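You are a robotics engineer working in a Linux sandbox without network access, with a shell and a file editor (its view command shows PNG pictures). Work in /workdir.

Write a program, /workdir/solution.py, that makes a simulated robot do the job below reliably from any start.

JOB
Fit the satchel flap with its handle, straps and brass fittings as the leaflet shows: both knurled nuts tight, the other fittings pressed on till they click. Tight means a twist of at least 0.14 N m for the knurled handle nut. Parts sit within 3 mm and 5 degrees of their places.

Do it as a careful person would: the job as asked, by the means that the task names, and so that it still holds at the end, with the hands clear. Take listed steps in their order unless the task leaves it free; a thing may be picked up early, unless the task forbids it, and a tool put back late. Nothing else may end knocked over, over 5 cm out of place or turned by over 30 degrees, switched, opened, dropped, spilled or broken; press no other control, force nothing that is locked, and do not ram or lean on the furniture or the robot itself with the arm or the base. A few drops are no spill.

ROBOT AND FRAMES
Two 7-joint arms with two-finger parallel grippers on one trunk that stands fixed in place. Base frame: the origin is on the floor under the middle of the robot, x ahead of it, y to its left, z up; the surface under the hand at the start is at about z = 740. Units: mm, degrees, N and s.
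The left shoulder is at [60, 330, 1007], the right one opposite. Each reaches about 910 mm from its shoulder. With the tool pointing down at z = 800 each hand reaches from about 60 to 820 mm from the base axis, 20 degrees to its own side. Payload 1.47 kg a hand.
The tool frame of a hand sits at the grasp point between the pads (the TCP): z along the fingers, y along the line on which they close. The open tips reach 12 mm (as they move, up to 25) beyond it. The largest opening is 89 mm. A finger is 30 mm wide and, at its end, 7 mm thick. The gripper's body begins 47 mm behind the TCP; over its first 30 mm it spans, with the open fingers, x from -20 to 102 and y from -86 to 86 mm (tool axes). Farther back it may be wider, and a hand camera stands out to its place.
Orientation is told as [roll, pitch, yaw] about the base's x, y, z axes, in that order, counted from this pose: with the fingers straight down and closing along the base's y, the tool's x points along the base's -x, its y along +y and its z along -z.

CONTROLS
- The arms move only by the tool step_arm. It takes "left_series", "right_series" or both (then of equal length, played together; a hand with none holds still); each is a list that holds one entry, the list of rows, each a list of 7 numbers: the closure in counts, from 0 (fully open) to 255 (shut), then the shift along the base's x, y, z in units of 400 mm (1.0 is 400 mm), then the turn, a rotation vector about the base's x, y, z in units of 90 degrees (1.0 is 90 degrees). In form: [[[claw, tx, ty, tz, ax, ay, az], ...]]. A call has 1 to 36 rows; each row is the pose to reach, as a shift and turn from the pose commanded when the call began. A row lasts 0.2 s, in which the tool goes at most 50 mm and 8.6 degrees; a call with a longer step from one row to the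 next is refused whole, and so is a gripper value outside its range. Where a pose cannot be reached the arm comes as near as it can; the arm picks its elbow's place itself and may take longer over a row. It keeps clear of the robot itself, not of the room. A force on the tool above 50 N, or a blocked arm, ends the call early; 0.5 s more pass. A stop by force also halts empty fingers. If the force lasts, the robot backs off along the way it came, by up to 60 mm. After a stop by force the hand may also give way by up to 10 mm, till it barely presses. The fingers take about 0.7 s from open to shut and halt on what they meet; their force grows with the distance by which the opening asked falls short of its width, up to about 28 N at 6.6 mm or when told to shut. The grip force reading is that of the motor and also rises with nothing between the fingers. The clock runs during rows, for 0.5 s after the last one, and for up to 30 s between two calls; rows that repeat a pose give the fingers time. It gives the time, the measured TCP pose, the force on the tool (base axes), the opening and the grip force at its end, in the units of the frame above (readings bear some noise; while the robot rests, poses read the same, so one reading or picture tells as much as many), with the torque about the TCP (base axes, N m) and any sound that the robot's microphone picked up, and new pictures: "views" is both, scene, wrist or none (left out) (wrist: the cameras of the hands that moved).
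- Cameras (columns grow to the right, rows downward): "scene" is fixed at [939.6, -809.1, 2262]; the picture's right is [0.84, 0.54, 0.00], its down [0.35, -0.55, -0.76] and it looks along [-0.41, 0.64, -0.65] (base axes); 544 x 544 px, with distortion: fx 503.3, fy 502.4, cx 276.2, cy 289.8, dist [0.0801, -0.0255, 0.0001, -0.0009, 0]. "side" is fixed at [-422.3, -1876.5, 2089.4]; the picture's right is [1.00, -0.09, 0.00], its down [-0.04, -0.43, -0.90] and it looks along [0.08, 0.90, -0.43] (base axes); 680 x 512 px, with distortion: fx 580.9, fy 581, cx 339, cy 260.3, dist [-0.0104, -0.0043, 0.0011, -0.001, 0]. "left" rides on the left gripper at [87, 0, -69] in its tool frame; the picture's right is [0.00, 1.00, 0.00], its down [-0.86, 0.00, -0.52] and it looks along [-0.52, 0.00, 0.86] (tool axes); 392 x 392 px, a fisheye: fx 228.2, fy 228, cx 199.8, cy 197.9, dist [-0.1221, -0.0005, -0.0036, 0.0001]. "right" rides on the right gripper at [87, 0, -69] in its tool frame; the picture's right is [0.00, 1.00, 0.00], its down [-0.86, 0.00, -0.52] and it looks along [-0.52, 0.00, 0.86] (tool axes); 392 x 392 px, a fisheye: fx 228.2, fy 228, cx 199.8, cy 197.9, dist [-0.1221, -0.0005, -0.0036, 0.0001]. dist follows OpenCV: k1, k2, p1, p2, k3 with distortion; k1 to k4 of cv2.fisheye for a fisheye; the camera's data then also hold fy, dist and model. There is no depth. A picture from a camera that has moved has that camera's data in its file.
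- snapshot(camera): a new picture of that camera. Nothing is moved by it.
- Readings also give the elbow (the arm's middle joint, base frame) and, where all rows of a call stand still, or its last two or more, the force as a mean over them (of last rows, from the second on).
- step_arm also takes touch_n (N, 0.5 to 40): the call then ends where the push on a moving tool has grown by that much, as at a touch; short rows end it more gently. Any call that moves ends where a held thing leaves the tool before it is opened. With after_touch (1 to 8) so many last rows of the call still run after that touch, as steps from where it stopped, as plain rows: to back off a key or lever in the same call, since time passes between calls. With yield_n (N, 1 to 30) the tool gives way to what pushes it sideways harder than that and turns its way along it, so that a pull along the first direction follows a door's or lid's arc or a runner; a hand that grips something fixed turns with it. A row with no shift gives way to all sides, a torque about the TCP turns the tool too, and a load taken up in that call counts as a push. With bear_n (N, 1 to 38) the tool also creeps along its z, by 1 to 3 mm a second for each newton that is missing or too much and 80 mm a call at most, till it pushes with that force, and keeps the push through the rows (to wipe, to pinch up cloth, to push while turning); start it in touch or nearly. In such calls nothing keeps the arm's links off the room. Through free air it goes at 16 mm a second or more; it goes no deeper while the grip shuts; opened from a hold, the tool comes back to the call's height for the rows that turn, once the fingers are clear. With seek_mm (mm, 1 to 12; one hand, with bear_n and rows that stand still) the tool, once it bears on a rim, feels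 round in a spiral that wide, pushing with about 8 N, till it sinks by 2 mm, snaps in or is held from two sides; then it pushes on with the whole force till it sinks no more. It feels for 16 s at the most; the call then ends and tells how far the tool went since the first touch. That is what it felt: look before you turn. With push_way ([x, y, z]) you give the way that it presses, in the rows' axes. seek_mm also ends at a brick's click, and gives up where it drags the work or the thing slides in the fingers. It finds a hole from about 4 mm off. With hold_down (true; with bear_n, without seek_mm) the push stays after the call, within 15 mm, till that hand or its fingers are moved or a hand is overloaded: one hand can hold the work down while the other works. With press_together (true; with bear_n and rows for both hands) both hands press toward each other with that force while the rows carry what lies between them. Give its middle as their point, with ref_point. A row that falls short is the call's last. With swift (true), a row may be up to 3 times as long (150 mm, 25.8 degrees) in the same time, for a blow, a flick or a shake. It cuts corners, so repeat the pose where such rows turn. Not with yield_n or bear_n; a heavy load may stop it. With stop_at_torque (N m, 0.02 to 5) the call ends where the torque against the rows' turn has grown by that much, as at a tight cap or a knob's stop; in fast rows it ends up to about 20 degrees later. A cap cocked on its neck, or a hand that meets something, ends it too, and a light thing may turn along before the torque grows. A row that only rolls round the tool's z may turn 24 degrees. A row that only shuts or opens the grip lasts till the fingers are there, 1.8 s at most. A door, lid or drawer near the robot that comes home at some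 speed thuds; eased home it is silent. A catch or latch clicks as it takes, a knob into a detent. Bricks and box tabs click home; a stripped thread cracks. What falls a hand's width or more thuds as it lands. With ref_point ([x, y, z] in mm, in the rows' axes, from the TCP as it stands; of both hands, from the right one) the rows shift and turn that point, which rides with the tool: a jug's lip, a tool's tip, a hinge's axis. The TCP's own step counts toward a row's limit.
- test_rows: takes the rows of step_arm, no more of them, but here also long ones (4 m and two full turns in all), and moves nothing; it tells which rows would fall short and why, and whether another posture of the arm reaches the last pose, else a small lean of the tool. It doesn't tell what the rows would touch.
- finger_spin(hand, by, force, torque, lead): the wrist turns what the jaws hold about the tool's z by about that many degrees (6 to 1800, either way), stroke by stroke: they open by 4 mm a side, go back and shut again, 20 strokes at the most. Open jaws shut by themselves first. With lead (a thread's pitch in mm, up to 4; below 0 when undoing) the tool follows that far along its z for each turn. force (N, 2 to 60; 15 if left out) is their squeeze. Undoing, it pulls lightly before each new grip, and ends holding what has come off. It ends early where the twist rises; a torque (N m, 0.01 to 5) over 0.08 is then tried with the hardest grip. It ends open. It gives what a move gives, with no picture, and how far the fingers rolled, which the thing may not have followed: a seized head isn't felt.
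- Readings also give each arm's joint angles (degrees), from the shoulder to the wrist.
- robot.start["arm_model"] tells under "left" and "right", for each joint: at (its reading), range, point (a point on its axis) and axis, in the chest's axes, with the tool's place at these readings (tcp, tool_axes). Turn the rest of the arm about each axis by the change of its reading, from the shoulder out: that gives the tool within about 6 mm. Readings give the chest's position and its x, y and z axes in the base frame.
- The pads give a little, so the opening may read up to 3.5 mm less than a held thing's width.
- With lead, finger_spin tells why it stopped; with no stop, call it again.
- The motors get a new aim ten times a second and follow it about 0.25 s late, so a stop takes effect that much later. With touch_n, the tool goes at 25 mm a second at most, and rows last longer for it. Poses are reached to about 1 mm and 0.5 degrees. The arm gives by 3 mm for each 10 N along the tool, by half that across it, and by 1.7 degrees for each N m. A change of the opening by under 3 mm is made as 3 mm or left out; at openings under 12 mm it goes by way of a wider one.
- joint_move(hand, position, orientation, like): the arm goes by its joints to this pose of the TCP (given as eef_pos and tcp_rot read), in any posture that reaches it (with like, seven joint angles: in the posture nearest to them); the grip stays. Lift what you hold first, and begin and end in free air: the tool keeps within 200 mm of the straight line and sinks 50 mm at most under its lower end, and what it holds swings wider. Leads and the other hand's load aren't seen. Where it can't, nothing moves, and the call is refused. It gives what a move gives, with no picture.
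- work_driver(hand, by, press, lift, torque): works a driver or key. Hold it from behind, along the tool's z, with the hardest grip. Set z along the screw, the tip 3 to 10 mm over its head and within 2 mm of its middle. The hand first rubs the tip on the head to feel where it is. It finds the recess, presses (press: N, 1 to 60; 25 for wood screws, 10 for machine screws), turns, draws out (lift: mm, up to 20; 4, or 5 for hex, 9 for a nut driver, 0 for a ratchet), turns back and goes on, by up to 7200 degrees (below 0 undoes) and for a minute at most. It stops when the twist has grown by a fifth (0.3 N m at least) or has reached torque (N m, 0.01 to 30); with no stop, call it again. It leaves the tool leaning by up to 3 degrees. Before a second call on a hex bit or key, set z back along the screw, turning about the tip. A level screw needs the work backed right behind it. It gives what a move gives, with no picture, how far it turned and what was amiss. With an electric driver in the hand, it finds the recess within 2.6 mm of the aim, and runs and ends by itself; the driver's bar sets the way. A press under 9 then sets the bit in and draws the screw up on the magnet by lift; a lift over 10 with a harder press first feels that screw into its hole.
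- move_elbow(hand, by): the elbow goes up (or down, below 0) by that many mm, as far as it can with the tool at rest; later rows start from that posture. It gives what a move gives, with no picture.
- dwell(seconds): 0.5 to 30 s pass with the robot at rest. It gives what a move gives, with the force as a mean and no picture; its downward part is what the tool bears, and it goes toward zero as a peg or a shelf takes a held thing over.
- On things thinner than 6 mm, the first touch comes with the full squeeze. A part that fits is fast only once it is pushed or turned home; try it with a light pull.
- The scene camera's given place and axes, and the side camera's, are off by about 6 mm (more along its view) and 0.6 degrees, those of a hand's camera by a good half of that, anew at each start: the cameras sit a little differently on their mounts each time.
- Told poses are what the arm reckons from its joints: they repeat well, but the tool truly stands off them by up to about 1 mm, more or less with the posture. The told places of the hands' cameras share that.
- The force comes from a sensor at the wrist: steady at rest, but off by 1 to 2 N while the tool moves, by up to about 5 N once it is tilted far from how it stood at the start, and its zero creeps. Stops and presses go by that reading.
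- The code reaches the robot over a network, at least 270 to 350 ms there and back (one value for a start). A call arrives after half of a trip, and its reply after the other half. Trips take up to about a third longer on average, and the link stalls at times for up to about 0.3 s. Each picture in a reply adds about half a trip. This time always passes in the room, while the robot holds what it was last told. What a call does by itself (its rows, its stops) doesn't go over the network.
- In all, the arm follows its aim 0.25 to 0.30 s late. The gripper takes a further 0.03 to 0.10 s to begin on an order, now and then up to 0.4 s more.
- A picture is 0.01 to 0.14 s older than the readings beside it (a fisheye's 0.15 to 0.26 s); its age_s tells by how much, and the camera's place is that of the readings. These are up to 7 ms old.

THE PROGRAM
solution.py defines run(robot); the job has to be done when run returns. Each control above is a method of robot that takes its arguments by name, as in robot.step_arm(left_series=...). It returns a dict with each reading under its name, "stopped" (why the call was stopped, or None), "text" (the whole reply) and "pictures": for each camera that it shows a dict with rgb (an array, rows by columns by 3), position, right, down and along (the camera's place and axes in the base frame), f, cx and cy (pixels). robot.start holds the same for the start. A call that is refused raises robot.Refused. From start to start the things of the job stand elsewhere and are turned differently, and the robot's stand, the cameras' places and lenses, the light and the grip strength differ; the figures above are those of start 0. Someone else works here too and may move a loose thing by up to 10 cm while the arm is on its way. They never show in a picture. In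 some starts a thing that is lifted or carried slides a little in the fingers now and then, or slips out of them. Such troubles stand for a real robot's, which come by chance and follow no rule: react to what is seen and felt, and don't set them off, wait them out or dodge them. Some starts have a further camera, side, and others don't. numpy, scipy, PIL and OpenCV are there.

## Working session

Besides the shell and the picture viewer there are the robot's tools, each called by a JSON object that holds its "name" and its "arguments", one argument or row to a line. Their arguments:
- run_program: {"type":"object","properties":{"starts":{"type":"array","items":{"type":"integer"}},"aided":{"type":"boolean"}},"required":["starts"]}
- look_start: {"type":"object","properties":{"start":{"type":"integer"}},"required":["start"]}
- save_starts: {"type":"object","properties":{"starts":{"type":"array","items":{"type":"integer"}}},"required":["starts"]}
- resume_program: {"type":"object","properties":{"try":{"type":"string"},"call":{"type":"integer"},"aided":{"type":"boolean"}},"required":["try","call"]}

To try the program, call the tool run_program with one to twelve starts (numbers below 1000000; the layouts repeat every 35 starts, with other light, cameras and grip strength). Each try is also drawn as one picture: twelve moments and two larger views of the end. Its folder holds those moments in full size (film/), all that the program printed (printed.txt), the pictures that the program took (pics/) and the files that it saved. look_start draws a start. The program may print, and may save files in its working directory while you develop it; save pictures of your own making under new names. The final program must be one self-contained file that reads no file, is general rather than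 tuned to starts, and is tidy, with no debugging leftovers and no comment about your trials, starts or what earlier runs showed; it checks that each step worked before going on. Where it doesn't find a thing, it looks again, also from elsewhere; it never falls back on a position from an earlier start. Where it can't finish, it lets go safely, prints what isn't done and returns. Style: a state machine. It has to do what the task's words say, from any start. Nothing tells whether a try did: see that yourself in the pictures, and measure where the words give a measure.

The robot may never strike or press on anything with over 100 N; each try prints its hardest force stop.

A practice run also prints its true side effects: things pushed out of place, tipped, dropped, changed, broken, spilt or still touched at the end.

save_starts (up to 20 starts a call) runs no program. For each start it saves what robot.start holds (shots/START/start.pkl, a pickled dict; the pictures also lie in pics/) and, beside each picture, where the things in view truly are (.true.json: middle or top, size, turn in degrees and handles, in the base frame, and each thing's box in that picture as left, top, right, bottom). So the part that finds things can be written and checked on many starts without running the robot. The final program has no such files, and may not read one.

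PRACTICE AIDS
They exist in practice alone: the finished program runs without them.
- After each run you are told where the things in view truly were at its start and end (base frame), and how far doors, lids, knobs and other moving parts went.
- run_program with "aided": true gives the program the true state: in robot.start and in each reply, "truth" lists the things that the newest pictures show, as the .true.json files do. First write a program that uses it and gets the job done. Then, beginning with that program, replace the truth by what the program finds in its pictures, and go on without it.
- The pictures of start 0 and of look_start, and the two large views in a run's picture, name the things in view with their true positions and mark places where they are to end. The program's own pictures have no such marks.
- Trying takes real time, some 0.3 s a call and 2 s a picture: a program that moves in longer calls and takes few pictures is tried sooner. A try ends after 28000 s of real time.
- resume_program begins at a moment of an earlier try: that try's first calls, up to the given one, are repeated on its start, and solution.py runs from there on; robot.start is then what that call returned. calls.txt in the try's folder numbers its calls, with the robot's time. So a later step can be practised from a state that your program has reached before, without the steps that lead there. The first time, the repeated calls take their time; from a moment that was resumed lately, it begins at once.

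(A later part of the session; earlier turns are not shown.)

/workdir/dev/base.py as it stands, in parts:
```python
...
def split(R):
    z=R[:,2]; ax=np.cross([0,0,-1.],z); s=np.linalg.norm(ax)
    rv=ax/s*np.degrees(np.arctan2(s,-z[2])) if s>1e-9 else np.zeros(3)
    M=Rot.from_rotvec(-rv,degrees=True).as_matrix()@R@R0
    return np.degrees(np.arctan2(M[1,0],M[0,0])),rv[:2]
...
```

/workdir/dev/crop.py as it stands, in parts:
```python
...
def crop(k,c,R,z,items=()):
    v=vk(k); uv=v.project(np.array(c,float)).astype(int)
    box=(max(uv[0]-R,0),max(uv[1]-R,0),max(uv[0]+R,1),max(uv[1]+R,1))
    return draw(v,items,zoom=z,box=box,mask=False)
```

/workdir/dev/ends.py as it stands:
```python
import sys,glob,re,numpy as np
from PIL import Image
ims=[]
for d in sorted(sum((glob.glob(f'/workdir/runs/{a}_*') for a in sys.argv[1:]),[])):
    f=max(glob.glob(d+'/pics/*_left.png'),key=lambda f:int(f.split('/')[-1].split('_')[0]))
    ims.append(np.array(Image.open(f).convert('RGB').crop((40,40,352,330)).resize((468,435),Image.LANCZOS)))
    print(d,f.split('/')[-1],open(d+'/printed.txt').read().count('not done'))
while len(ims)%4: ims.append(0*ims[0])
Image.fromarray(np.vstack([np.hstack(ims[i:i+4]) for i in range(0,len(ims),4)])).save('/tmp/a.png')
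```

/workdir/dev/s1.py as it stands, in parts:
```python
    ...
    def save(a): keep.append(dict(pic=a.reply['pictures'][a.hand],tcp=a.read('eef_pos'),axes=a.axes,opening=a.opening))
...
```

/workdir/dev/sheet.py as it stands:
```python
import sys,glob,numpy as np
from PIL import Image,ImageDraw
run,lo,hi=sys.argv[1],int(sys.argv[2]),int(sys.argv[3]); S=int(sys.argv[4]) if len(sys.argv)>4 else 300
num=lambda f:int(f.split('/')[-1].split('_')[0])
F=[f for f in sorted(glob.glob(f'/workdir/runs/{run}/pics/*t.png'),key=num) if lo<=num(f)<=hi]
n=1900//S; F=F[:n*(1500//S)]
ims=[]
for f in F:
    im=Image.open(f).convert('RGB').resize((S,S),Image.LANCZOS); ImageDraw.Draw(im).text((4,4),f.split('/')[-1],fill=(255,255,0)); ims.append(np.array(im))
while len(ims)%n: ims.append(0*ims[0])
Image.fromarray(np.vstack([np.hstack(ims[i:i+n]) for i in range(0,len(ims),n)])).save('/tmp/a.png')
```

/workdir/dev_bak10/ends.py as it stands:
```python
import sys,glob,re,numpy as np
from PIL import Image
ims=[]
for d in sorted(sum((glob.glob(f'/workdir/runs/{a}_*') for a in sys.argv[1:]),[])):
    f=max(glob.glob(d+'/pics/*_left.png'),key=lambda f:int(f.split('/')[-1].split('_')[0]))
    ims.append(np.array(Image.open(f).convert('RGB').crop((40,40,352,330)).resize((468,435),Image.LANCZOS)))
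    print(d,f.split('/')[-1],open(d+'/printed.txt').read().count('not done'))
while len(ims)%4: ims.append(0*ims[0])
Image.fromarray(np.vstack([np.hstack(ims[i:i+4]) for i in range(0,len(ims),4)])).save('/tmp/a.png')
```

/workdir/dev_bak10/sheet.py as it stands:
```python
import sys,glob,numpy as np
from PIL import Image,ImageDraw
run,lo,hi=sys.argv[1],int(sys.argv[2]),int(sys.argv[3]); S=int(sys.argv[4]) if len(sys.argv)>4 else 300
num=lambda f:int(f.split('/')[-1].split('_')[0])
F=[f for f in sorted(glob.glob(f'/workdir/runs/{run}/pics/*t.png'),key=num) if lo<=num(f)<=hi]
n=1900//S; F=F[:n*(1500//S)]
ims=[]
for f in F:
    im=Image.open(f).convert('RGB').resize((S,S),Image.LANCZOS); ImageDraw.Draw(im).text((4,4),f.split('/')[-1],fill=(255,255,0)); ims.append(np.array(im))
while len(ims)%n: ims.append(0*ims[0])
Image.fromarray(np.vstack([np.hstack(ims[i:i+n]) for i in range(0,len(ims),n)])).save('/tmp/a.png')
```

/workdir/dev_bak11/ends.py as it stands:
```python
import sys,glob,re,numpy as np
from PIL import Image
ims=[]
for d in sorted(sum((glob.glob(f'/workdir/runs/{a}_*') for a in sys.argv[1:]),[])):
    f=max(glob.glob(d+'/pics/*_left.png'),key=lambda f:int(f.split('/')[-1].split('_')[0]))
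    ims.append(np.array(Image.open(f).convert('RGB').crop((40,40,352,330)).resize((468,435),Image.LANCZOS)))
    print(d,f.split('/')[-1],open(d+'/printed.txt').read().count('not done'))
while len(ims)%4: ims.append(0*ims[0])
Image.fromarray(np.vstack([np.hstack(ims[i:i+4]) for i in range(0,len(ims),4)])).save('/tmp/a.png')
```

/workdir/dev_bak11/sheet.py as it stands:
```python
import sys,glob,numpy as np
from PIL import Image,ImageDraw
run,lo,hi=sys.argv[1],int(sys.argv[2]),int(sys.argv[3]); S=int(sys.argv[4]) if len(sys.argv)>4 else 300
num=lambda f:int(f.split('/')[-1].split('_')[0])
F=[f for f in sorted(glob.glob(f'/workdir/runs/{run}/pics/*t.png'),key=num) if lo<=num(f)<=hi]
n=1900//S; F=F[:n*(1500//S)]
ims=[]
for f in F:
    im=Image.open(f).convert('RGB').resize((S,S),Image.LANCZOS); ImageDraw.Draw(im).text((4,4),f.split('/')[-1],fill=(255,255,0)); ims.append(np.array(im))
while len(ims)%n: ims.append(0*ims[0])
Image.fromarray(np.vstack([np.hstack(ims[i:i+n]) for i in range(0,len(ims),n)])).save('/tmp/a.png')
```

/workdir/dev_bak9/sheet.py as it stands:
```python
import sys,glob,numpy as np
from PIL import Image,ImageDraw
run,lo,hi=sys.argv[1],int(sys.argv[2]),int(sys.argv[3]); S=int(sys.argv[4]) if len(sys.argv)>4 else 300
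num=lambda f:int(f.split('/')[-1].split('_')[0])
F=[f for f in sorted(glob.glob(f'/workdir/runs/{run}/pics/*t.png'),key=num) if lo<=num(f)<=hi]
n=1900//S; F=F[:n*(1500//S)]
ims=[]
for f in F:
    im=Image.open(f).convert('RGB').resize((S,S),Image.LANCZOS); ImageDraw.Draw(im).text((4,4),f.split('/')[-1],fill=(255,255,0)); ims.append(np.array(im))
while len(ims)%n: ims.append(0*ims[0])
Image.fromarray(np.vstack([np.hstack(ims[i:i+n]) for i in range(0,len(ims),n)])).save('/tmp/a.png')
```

{"name": "run_program", "arguments": {
  "starts": [5010,5012,5019,5026,5028,5031,5035,5039]
}}

```text
start 5010: the program ran to its end; ended at 1052 s after 460 calls; force stops 0; side effects: none; picture: runs/070_start5010/film.png
truly, at the start (base frame, mm): satchel flap middle [546.0, 278.0, 753.0], turned -88.0 degrees; handle bar middle [511.0, 534.0, 756.0], turned -11.0 degrees; pointed strap middle [524.0, 592.0, 756.0], turned -101.0 degrees; pointed strap middle [535.0, 651.0, 756.0], turned -101.0 degrees; ring tab middle [611.0, 69.0, 758.0], turned 12.0 degrees; ring tab middle [624.0, 10.0, 758.0], turned 12.0 degrees; rolled handle middle [377.0, 321.0, 765.0], turned 92.0 degrees; knurled handle nut middle [456.0, 14.0, 748.0], turned -108.0 degrees; strap keeper middle [456.0, -135.0, 744.0], turned -7.0 degrees; knurled handle nut middle [431.0, -40.0, 748.0], turned 134.0 degrees; strap keeper middle [515.0, -183.0, 744.0], turned 139.0 degrees; rivet cap middle [324.0, 307.0, 745.0], turned -30.0 degrees; rivet cap middle [390.0, 104.0, 745.0], turned 8.0 degrees; rivet cap middle [391.0, 164.0, 745.0], turned 38.0 degrees; rivet cap middle [511.0, 54.0, 745.0], turned 131.0 degrees; rivet cap middle [486.0, -39.0, 745.0], turned 60.0 degrees
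truly, at the end (base frame, mm): satchel flap middle [545.0, 275.0, 753.0], turned -89.0 degrees; handle bar middle [615.0, 277.0, 747.0], turned -89.0 degrees; pointed strap middle [487.0, 189.0, 747.0], turned -89.0 degrees; pointed strap middle [484.0, 358.0, 747.0], turned -88.0 degrees; ring tab middle [616.0, 162.0, 753.0], turned -89.0 degrees; ring tab middle [613.0, 391.0, 753.0], turned 91.0 degrees; rolled handle middle [615.0, 277.0, 778.0], turned 91.0 degrees; knurled handle nut middle [617.0, 190.0, 765.0], turned -3.0 degrees; strap keeper middle [475.0, 188.0, 750.0], turned -88.0 degrees; knurled handle nut middle [613.0, 362.0, 765.0], turned -105.0 degrees; strap keeper middle [471.0, 358.0, 750.0], turned -89.0 degrees; rivet cap middle [617.0, 158.0, 758.0], turned 120.0 degrees; rivet cap middle [552.0, 190.0, 754.0], turned 54.0 degrees; rivet cap middle [612.0, 394.0, 758.0], turned 69.0 degrees; rivet cap middle [515.0, 189.0, 754.0], turned 146.0 degrees; rivet cap middle [511.0, 359.0, 754.0], turned 110.0 degrees

start 5012: the program ran to its end; ended at 1224 s after 548 calls; force stops 0; side effects: none; picture: runs/070_start5012/film.png
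truly, at the start (base frame, mm): satchel flap middle [590.0, 276.0, 753.0], turned 90.0 degrees; handle bar middle [547.0, 470.0, 756.0], turned 0.0 degrees; pointed strap middle [548.0, 530.0, 756.0], turned -90.0 degrees; pointed strap middle [547.0, 590.0, 756.0], turned -90.0 degrees; ring tab middle [828.0, 106.0, 758.0], turned 2.0 degrees; ring tab middle [831.0, 46.0, 758.0], turned 2.0 degrees; rolled handle middle [447.0, 262.0, 765.0], turned -88.0 degrees; knurled handle nut middle [725.0, 140.0, 748.0], turned 22.0 degrees; strap keeper middle [651.0, 41.0, 744.0], turned 170.0 degrees; knurled handle nut middle [681.0, -128.0, 748.0], turned 143.0 degrees; strap keeper middle [857.0, -36.0, 744.0], turned 44.0 degrees; rivet cap middle [435.0, 85.0, 745.0], turned -37.0 degrees; rivet cap middle [620.0, -240.0, 745.0], turned 69.0 degrees; rivet cap middle [397.0, 221.0, 745.0], turned 178.0 degrees; rivet cap middle [423.0, -122.0, 745.0], turned -12.0 degrees; oval turn lock middle [455.0, -52.0, 749.0], turned -96.0 degrees
truly, at the end (base frame, mm): satchel flap middle [588.0, 272.0, 753.0], turned 88.0 degrees; handle bar middle [518.0, 275.0, 747.0], turned -92.0 degrees; pointed strap middle [651.0, 355.0, 747.0], turned 88.0 degrees; pointed strap middle [643.0, 185.0, 747.0], turned 88.0 degrees; ring tab middle [522.0, 389.0, 753.0], turned 88.0 degrees; ring tab middle [514.0, 160.0, 753.0], turned -92.0 degrees; rolled handle middle [518.0, 274.0, 778.0], turned -92.0 degrees; knurled handle nut middle [521.0, 360.0, 765.0], turned 112.0 degrees; strap keeper middle [663.0, 354.0, 750.0], turned -92.0 degrees; knurled handle nut middle [515.0, 188.0, 765.0], turned -135.0 degrees; strap keeper middle [657.0, 184.0, 750.0], turned 88.0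 degrees; rivet cap middle [623.0, 356.0, 754.0], turned 29.0 degrees; rivet cap middle [580.0, 187.0, 754.0], turned -18.0 degrees; rivet cap middle [514.0, 156.0, 758.0], turned -24.0 degrees; rivet cap middle [617.0, 186.0, 754.0], turned 97.0 degrees; rivet cap middle [522.0, 392.0, 758.0], turned 13.0 degrees
pick: the fingers did not close on the ring tab

start 5019: the program ran to its end; ended at 1163 s after 510 calls; force stops 2, the hardest at 50 N; side effects: none; picture: runs/070_start5019/film.png
truly, at the start (base frame, mm): satchel flap middle [663.0, 241.0, 753.0], turned -86.0 degrees; handle bar middle [613.0, 460.0, 756.0], turned -6.0 degrees; pointed strap middle [620.0, 519.0, 756.0], turned -96.0 degrees; pointed strap middle [627.0, 579.0, 756.0], turned -96.0 degrees; ring tab middle [696.0, 13.0, 758.0], turned 0.0 degrees; ring tab middle [696.0, -47.0, 758.0], turned 0.0 degrees; rolled handle middle [449.0, 310.0, 765.0], turned -90.0 degrees; knurled handle nut middle [492.0, 33.0, 748.0], turned -6.0 degrees; strap keeper middle [774.0, -144.0, 744.0], turned 33.0 degrees; knurled handle nut middle [514.0, -144.0, 748.0], turned -18.0 degrees; strap keeper middle [811.0, 20.0, 744.0], turned -54.0 degrees; rivet cap middle [417.0, 73.0, 745.0], turned 67.0 degrees; rivet cap middle [490.0, 237.0, 745.0], turned 122.0 degrees; rivet cap middle [497.0, -191.0, 745.0], turned 33.0 degrees; rivet cap middle [460.0, 106.0, 745.0], turned -3.0 degrees; rivet cap middle [399.0, 215.0, 745.0], turned 131.0 degrees
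truly, at the end (base frame, mm): satchel flap middle [657.0, 243.0, 753.0], turned -88.0 degrees; handle bar middle [727.0, 245.0, 747.0], turned -88.0 degrees; pointed strap middle [601.0, 157.0, 747.0], turned -88.0 degrees; pointed strap middle [597.0, 326.0, 747.0], turned -88.0 degrees; ring tab middle [730.0, 132.0, 753.0], turned -88.0 degrees; ring tab middle [724.0, 359.0, 753.0], turned 92.0 degrees; rolled handle middle [727.0, 246.0, 778.0], turned -88.0 degrees; knurled handle nut middle [730.0, 159.0, 765.0], turned 83.0 degrees; strap keeper middle [583.0, 327.0, 750.0], turned -88.0 degrees; knurled handle nut middle [725.0, 331.0, 765.0], turned 101.0 degrees; strap keeper middle [588.0, 157.0, 750.0], turned -88.0 degrees; rivet cap middle [665.0, 159.0, 754.0], turned 85.0 degrees; rivet cap middle [724.0, 363.0, 758.0], turned 157.0 degrees; rivet cap middle [623.0, 328.0, 754.0], turned 71.0 degrees; rivet cap middle [628.0, 158.0, 754.0], turned 11.0 degrees; rivet cap middle [731.0, 127.0, 758.0], turned 150.0 degrees
align: the part slipped out of the fingers
recover: the part slipped out of the fingers
snap: the oval turn lock did not click

start 5026: the program ran to its end; ended at 1097 s after 486 calls; force stops 0; side effects: none; picture: runs/070_start5026/film.png
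truly, at the start (base frame, mm): satchel flap middle [609.0, 223.0, 753.0], turned -90.0 degrees; handle bar middle [560.0, 474.0, 756.0], turned 0.0 degrees; pointed strap middle [561.0, 534.0, 756.0], turned -90.0 degrees; pointed strap middle [561.0, 594.0, 756.0], turned -90.0 degrees; ring tab middle [642.0, 25.0, 758.0], turned 0.0 degrees; ring tab middle [642.0, -35.0, 758.0], turned 0.0 degrees; rolled handle middle [429.0, 256.0, 765.0], turned 95.0 degrees; knurled handle nut middle [505.0, 27.0, 748.0], turned -167.0 degrees; strap keeper middle [575.0, -10.0, 744.0], turned -71.0 degrees; knurled handle nut middle [478.0, -46.0, 748.0], turned -50.0 degrees; strap keeper middle [719.0, 26.0, 744.0], turned -56.0 degrees; rivet cap middle [372.0, 133.0, 745.0], turned -169.0 degrees; rivet cap middle [528.0, -119.0, 745.0], turned 140.0 degrees; rivet cap middle [375.0, 218.0, 745.0], turned 16.0 degrees; rivet cap middle [607.0, -148.0, 745.0], turned 145.0 degrees; rivet cap middle [457.0, 99.0, 745.0], turned 33.0 degrees
truly, at the end (base frame, mm): satchel flap middle [606.0, 223.0, 753.0], turned -91.0 degrees; handle bar middle [676.0, 221.0, 747.0], turned -91.0 degrees; pointed strap middle [546.0, 139.0, 747.0], turned -91.0 degrees; pointed strap middle [549.0, 308.0, 747.0], turned -91.0 degrees; ring tab middle [673.0, 107.0, 753.0], turned -91.0 degrees; ring tab middle [679.0, 335.0, 753.0], turned 89.0 degrees; rolled handle middle [676.0, 222.0, 778.0], turned 89.0 degrees; knurled handle nut middle [675.0, 136.0, 765.0], turned 49.0 degrees; strap keeper middle [533.0, 139.0, 750.0], turned -91.0 degrees; knurled handle nut middle [678.0, 308.0, 765.0], turned 63.0 degrees; strap keeper middle [536.0, 309.0, 750.0], turned -91.0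 degrees; rivet cap middle [678.0, 340.0, 758.0], turned 41.0 degrees; rivet cap middle [613.0, 308.0, 754.0], turned -173.0 degrees; rivet cap middle [674.0, 104.0, 758.0], turned 29.0 degrees; rivet cap middle [576.0, 308.0, 754.0], turned -126.0 degrees; rivet cap middle [610.0, 138.0, 754.0], turned 49.0 degrees

start 5028: the program ran to its end; ended at 1123 s after 518 calls; force stops 0; side effects: none; picture: runs/070_start5028/film.png
truly, at the start (base frame, mm): satchel flap middle [660.0, 227.0, 753.0], turned -87.0 degrees; handle bar middle [553.0, 444.0, 756.0], turned -12.0 degrees; pointed strap middle [567.0, 502.0, 756.0], turned -102.0 degrees; pointed strap middle [579.0, 561.0, 756.0], turned -102.0 degrees; ring tab middle [764.0, -23.0, 758.0], turned -12.0 degrees; ring tab middle [752.0, -81.0, 758.0], turned -12.0 degrees; rolled handle middle [453.0, 254.0, 765.0], turned -98.0 degrees; knurled handle nut middle [658.0, -135.0, 748.0], turned -68.0 degrees; strap keeper middle [511.0, 157.0, 744.0], turned -85.0 degrees; knurled handle nut middle [858.0, -142.0, 748.0], turned 149.0 degrees; strap keeper middle [553.0, 21.0, 744.0], turned 143.0 degrees; rivet cap middle [514.0, 308.0, 745.0], turned -92.0 degrees; rivet cap middle [457.0, 77.0, 745.0], turned 20.0 degrees; rivet cap middle [512.0, -139.0, 745.0], turned -85.0 degrees; rivet cap middle [574.0, -56.0, 745.0], turned 105.0 degrees; rivet cap middle [604.0, 48.0, 745.0], turned 24.0 degrees
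truly, at the end (base frame, mm): satchel flap middle [661.0, 226.0, 753.0], turned -88.0 degrees; handle bar middle [731.0, 229.0, 747.0], turned -88.0 degrees; pointed strap middle [605.0, 139.0, 747.0], turned -88.0 degrees; pointed strap middle [598.0, 308.0, 747.0], turned -87.0 degrees; ring tab middle [734.0, 115.0, 753.0], turned -88.0 degrees; ring tab middle [727.0, 344.0, 753.0], turned 92.0 degrees; rolled handle middle [730.0, 230.0, 778.0], turned -88.0 degrees; knurled handle nut middle [734.0, 143.0, 765.0], turned -30.0 degrees; strap keeper middle [592.0, 139.0, 750.0], turned -88.0 degrees; knurled handle nut middle [727.0, 315.0, 765.0], turned -153.0 degrees; strap keeper middle [585.0, 309.0, 750.0], turned 92.0 degrees; rivet cap middle [735.0, 111.0, 758.0], turned -179.0 degrees; rivet cap middle [726.0, 347.0, 758.0], turned 81.0 degrees; rivet cap middle [625.0, 310.0, 754.0], turned -37.0 degrees; rivet cap middle [662.0, 312.0, 754.0], turned 137.0 degrees; rivet cap middle [632.0, 140.0, 754.0], turned 11.0 degrees

start 5031: the program ran to its end; ended at 1140 s after 490 calls; force stops 0; side effects: none; picture: runs/070_start5031/film.png
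truly, at the start (base frame, mm): satchel flap middle [587.0, 338.0, 753.0], turned -92.0 degrees; handle bar middle [480.0, 563.0, 756.0], turned 16.0 degrees; pointed strap middle [464.0, 621.0, 756.0], turned -74.0 degrees; pointed strap middle [447.0, 679.0, 756.0], turned -74.0 degrees; ring tab middle [646.0, 104.0, 758.0], turned 4.0 degrees; ring tab middle [650.0, 44.0, 758.0], turned 4.0 degrees; rolled handle middle [412.0, 319.0, 765.0], turned 97.0 degrees; knurled handle nut middle [566.0, 146.0, 748.0], turned -150.0 degrees; strap keeper middle [757.0, -74.0, 744.0], turned 1.0 degrees; knurled handle nut middle [374.0, 14.0, 748.0], turned -102.0 degrees; strap keeper middle [602.0, 103.0, 744.0], turned -90.0 degrees; rivet cap middle [451.0, 157.0, 745.0], turned -72.0 degrees; rivet cap middle [450.0, 120.0, 745.0], turned 172.0 degrees; rivet cap middle [404.0, 462.0, 745.0], turned -137.0 degrees; rivet cap middle [483.0, -142.0, 745.0], turned 28.0 degrees; rivet cap middle [508.0, 114.0, 745.0], turned 166.0 degrees
truly, at the end (base frame, mm): satchel flap middle [590.0, 339.0, 753.0], turned -93.0 degrees; handle bar middle [661.0, 335.0, 747.0], turned 87.0 degrees; pointed strap middle [527.0, 258.0, 747.0], turned -93.0 degrees; pointed strap middle [536.0, 427.0, 747.0], turned -93.0 degrees; ring tab middle [653.0, 221.0, 753.0], turned -93.0 degrees; ring tab middle [667.0, 449.0, 753.0], turned 87.0 degrees; rolled handle middle [659.0, 336.0, 778.0], turned -93.0 degrees; knurled handle nut middle [665.0, 421.0, 765.0], turned -53.0 degrees; strap keeper middle [523.0, 428.0, 750.0], turned 87.0 degrees; knurled handle nut middle [655.0, 249.0, 765.0], turned 8.0 degrees; strap keeper middle [513.0, 259.0, 750.0], turned -93.0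 degrees; rivet cap middle [667.0, 453.0, 758.0], turned -27.0 degrees; rivet cap middle [563.0, 426.0, 754.0], turned -90.0 degrees; rivet cap middle [590.0, 254.0, 754.0], turned -86.0 degrees; rivet cap middle [653.0, 217.0, 758.0], turned 22.0 degrees; rivet cap middle [600.0, 424.0, 754.0], turned 82.0 degrees

start 5035: the program ran to its end; ended at 1264 s after 558 calls; force stops 0; side effects: none; picture: runs/070_start5035/film.png
truly, at the start (base frame, mm): satchel flap middle [664.0, 203.0, 753.0], turned -91.0 degrees; handle bar middle [635.0, 478.0, 756.0], turned 9.0 degrees; pointed strap middle [627.0, 537.0, 756.0], turned -81.0 degrees; pointed strap middle [618.0, 596.0, 756.0], turned -81.0 degrees; ring tab middle [647.0, 6.0, 758.0], turned -2.0 degrees; ring tab middle [645.0, -54.0, 758.0], turned -2.0 degrees; rolled handle middle [480.0, 80.0, 765.0], turned -95.0 degrees; knurled handle nut middle [423.0, -114.0, 748.0], turned -60.0 degrees; strap keeper middle [848.0, -87.0, 744.0], turned -122.0 degrees; knurled handle nut middle [504.0, -47.0, 748.0], turned 75.0 degrees; strap keeper middle [802.0, -29.0, 744.0], turned 74.0 degrees; rivet cap middle [464.0, -146.0, 745.0], turned 52.0 degrees; rivet cap middle [435.0, -200.0, 745.0], turned 82.0 degrees; oval turn lock middle [535.0, -125.0, 749.0], turned -124.0 degrees; name card frame middle [708.0, -207.0, 744.0], turned 104.0 degrees; paint roller middle [560.0, -320.0, 764.0], turned -90.0 degrees
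truly, at the end (base frame, mm): satchel flap middle [664.0, 204.0, 753.0], turned -94.0 degrees; handle bar middle [734.0, 199.0, 747.0], turned -94.0 degrees; pointed strap middle [599.0, 123.0, 747.0], turned -94.0 degrees; pointed strap middle [612.0, 292.0, 747.0], turned -94.0 degrees; ring tab middle [725.0, 85.0, 753.0], turned -94.0 degrees; ring tab middle [742.0, 313.0, 753.0], turned 86.0 degrees; rolled handle middle [733.0, 199.0, 778.0], turned -94.0 degrees; knurled handle nut middle [727.0, 113.0, 765.0], turned 37.0 degrees; strap keeper middle [598.0, 294.0, 750.0], turned 86.0 degrees; knurled handle nut middle [740.0, 285.0, 765.0], turned 122.0 degrees; strap keeper middle [586.0, 124.0, 750.0], turned -94.0 degrees; rivet cap middle [742.0, 316.0, 758.0], turned -176.0 degrees; rivet cap middle [725.0, 81.0, 758.0], turned 27.0 degrees; rivet cap middle [675.0, 288.0, 754.0], turned -54.0 degrees; rivet cap middle [626.0, 121.0, 754.0], turned -169.0 degrees; rivet cap middle [663.0, 119.0, 754.0], turned 33.0 degrees
align: the knurled handle nut has slid in the fingers
align: the part slipped out of the fingers

start 5039: the program ran to its end; ended at 1140 s after 521 calls; force stops 0; side effects: none; picture: runs/070_start5039/film.png
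truly, at the start (base frame, mm): satchel flap middle [655.0, 289.0, 753.0], turned -90.0 degrees; handle bar middle [620.0, 523.0, 756.0], turned 9.0 degrees; pointed strap middle [611.0, 583.0, 756.0], turned -81.0 degrees; pointed strap middle [602.0, 642.0, 756.0], turned -81.0 degrees; ring tab middle [840.0, 74.0, 758.0], turned -24.0 degrees; ring tab middle [816.0, 19.0, 758.0], turned -24.0 degrees; rolled handle middle [443.0, 174.0, 765.0], turned -85.0 degrees; knurled handle nut middle [816.0, -117.0, 748.0], turned 127.0 degrees; strap keeper middle [531.0, -5.0, 744.0], turned 172.0 degrees; knurled handle nut middle [605.0, 69.0, 748.0], turned -61.0 degrees; strap keeper middle [515.0, 313.0, 744.0], turned 67.0 degrees; rivet cap middle [546.0, -58.0, 745.0], turned -27.0 degrees; rivet cap middle [455.0, -81.0, 745.0], turned -59.0 degrees; rivet cap middle [493.0, -177.0, 745.0], turned -98.0 degrees; rivet cap middle [634.0, 112.0, 745.0], turned 156.0 degrees; oval turn lock middle [657.0, -27.0, 749.0], turned -14.0 degrees
truly, at the end (base frame, mm): satchel flap middle [656.0, 288.0, 753.0], turned -90.0 degrees; handle bar middle [726.0, 289.0, 747.0], turned -90.0 degrees; pointed strap middle [597.0, 204.0, 747.0], turned -90.0 degrees; pointed strap middle [597.0, 372.0, 747.0], turned -89.0 degrees; ring tab middle [726.0, 403.0, 753.0], turned 90.0 degrees; ring tab middle [726.0, 174.0, 753.0], turned -90.0 degrees; rolled handle middle [726.0, 289.0, 778.0], turned -90.0 degrees; knurled handle nut middle [726.0, 374.0, 765.0], turned -115.0 degrees; strap keeper middle [584.0, 373.0, 750.0], turned -90.0 degrees; knurled handle nut middle [726.0, 202.0, 765.0], turned 158.0 degrees; strap keeper middle [584.0, 203.0, 750.0],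 turned -89.0 degrees; rivet cap middle [661.0, 203.0, 754.0], turned 95.0 degrees; rivet cap middle [726.0, 170.0, 758.0], turned -73.0 degrees; rivet cap middle [624.0, 203.0, 754.0], turned -70.0 degrees; rivet cap middle [726.0, 406.0, 758.0], turned -101.0 degrees; rivet cap middle [661.0, 373.0, 754.0], turned 176.0 degrees
```

```bash
cd /workdir; python3 dev/ends.py 070; cp /tmp/a.png /tmp/ends70.png; tail -60 runs/070_start5019/calls.txt | tr '\n' ';'; echo; ls runs/070_start5019/pics | grep png | sort -n | tail -14 | tr '\n' ' '; python3 dev/sheet.py 070_start5019 500 700 370
```

```text
/workdir/runs/070_start5010 510_left.png 0
/workdir/runs/070_start5012 601_left.png 0
/workdir/runs/070_start5019 562_left.png 0
/workdir/runs/070_start5026 536_left.png 0
/workdir/runs/070_start5028 570_left.png 0
/workdir/runs/070_start5031 541_left.png 0
/workdir/runs/070_start5035 612_left.png 0
/workdir/runs/070_start5039 572_left.png 0
451 1041.2 s step_arm;452 1042.9 s step_arm;453 1043.3 s test_rows;454 1046.5 s step_arm;455 1047.2 s test_rows;456 1050.4 s step_arm;457 1054.3 s step_arm;458 1055.7 s step_arm;459 1057.0 s test_rows;460 1060.7 s step_arm;461 1064.2 s step_arm;462 1065.7 s step_arm;463 1068.0 s step_arm;464 1069.1 s step_arm;465 1070.8 s step_arm;466 1071.9 s step_arm;467 1073.5 s step_arm;468 1074.7 s step_arm;469 1076.3 s step_arm;470 1077.4 s step_arm;471 1079.1 s step_arm;472 1080.2 s step_arm;473 1081.9 s step_arm;474 1083.0 s step_arm;475 1084.7 s step_arm;476 1085.8 s step_arm;477 1087.4 s step_arm;478 1088.5 s step_arm;479 1090.3 s step_arm;480 1091.4 s step_arm;481 1093.0 s step_arm;482 1094.2 s step_arm;483 1095.7 s step_arm;484 1113.3 s step_arm;485 1115.2 s step_arm;486 1117.1 s step_arm;487 1119.1 s step_arm;488 1121.1 s step_arm;489 1122.9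 s step_arm;490 1125.3 s step_arm;491 1126.7 s step_arm;492 1127.8 s step_arm;493 1129.6 s step_arm;494 1131.3 s step_arm;495 1131.7 s test_rows;496 1134.0 s step_arm;497 1137.9 s step_arm;498 1139.4 s step_arm;499 1141.3 s step_arm;500 1143.2 s step_arm;501 1145.1 s step_arm;502 1147.0 s step_arm;503 1148.4 s step_arm;504 1150.2 s step_arm;505 1150.5 s test_rows;506 1153.1 s step_arm;507 1153.8 s test_rows;508 1158.1 s step_arm;509 1161.2 s step_arm;510 1162.6 s joint_move;
445_right.png 458_left.png 463_left.png 474_left.png 477_left.png 483_left.png 492_left.png 494_left.png 506_left.png 508_left.png 513_left.png 549_left.png 560_left.png 562_left.png 
```

View /tmp/ends70.png

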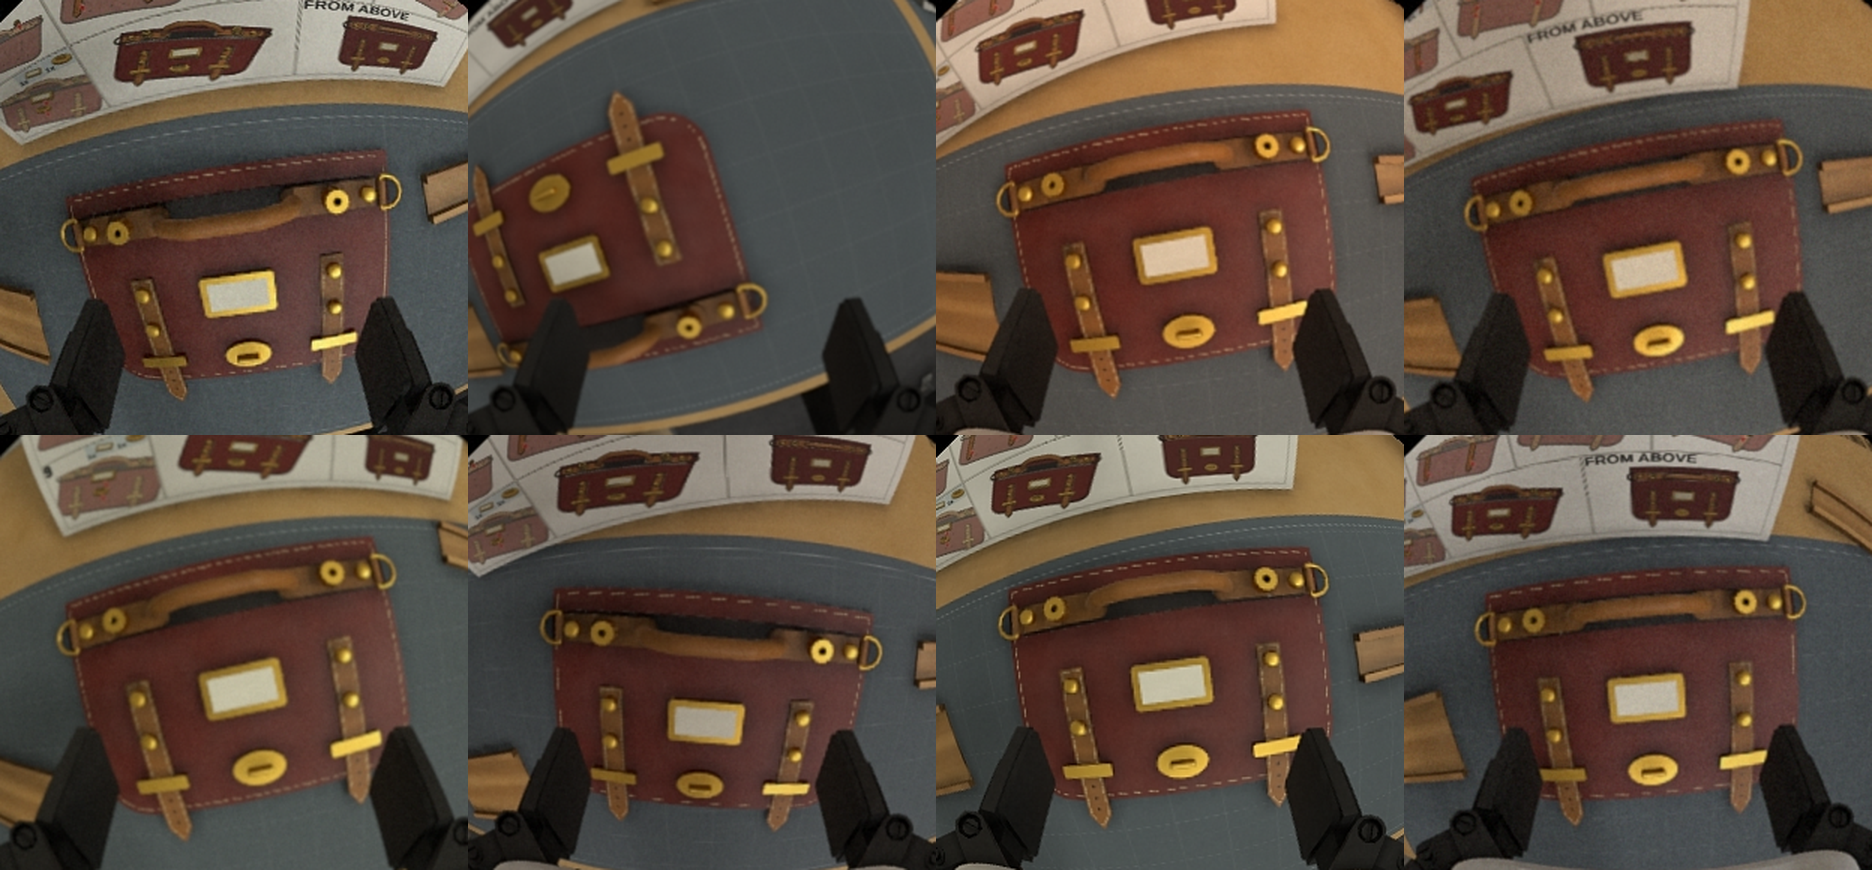

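View /tmp/a.png

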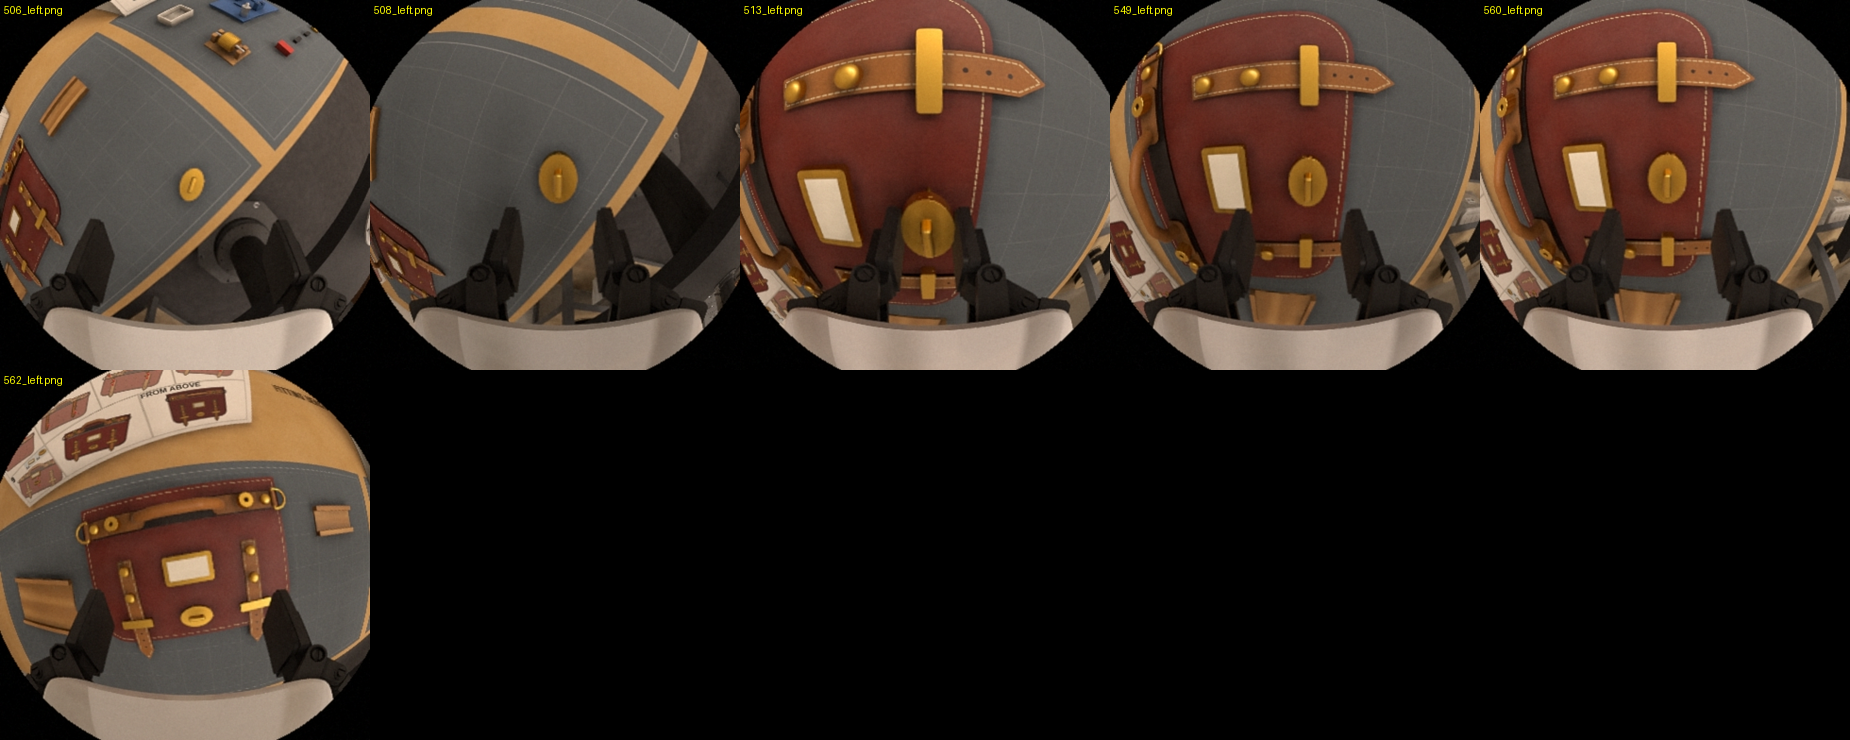

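View /workdir/runs/070_start5019/film.png

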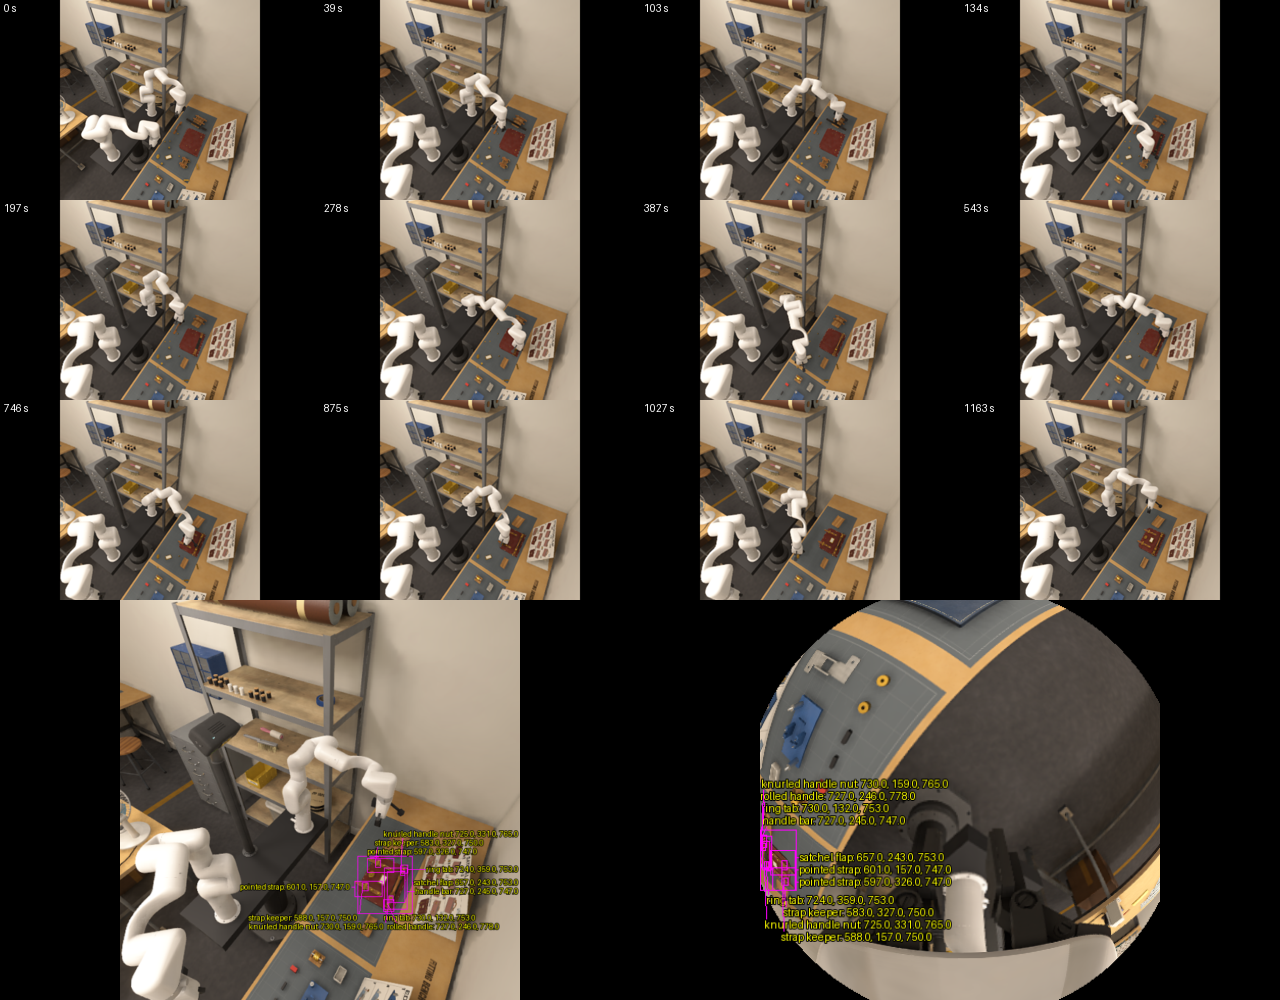

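```bash
cd /workdir; ls runs/070_start5019/film; ls runs/070_start5012/pics | grep png | sort -n | tail -4; python3 dev/sheet.py 070_start5012 595 700 600
```

```text
00_0s.png
01_39s.png
02_103s.png
03_134s.png
04_197s.png
05_278s.png
06_387s.png
07_543s.png
08_746s.png
09_875s.png
10_1027s.png
11_1163s.png
587_left.png
597_left.png
599_left.png
601_left.png
```

View /tmp/a.png

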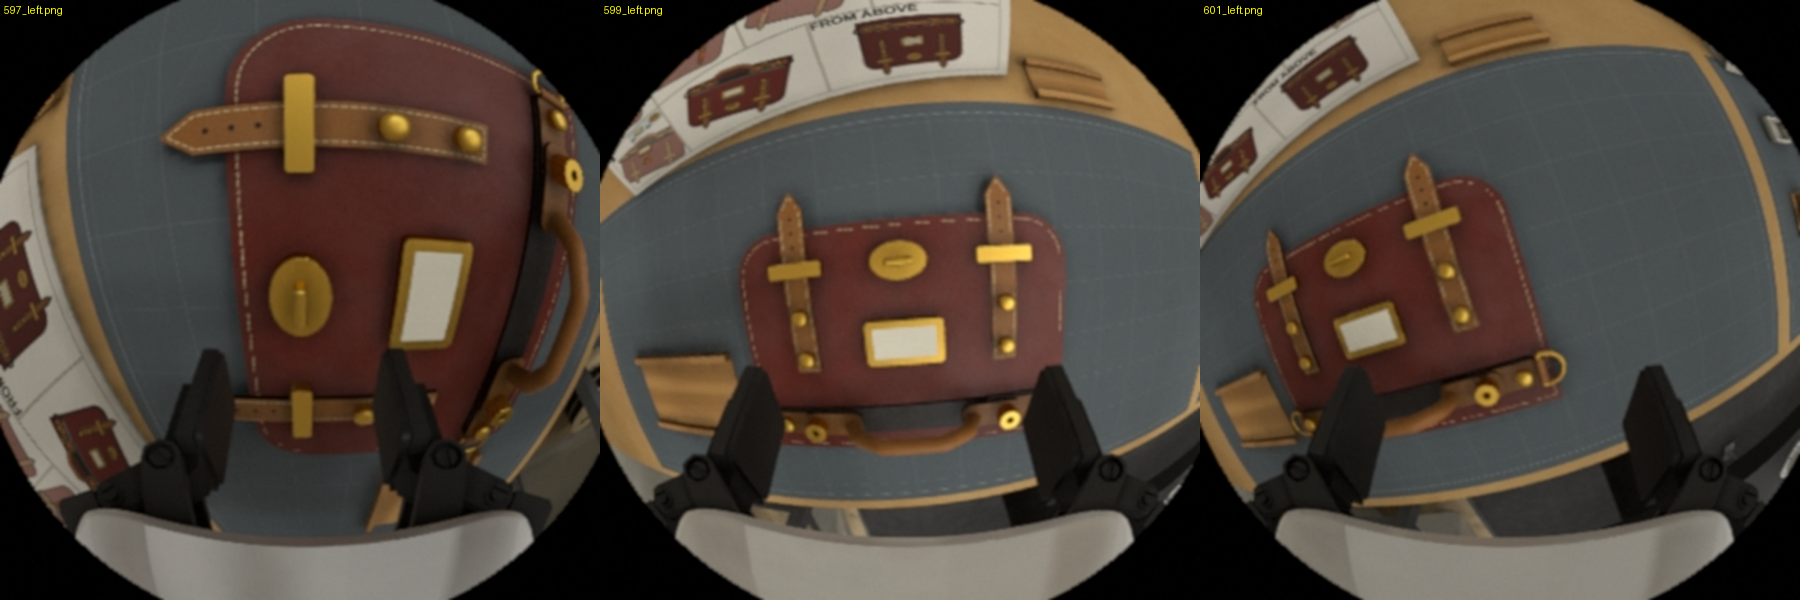

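```bash
cd /workdir; cat > /tmp/k2.py <<'E'
from PIL import Image
import numpy as np
F=[('070_start5019',n) for n in (513,549,560)]
import glob
num=lambda f:int(f.split('/')[-1].split('_')[0])
for r in ('070_start5026','070_start5028','070_start5010'):
    F.append((r,sorted(map(num,glob.glob(f'/workdir/runs/{r}/pics/*_left.png')))[-2]))
ims=[np.array(Image.open(f'/workdir/runs/{r}/pics/{n}_left.png').convert('RGB').crop((150,140,260,290) if n==513 else (155,130,265,280)).resize((550,750),Image.BICUBIC)) for r,n in F]
Image.fromarray(np.vstack([np.hstack(ims[:3]),np.hstack(ims[3:])])).save('/tmp/a.png')
E
python3 /tmp/k2.py
```

```text
(no output)
```

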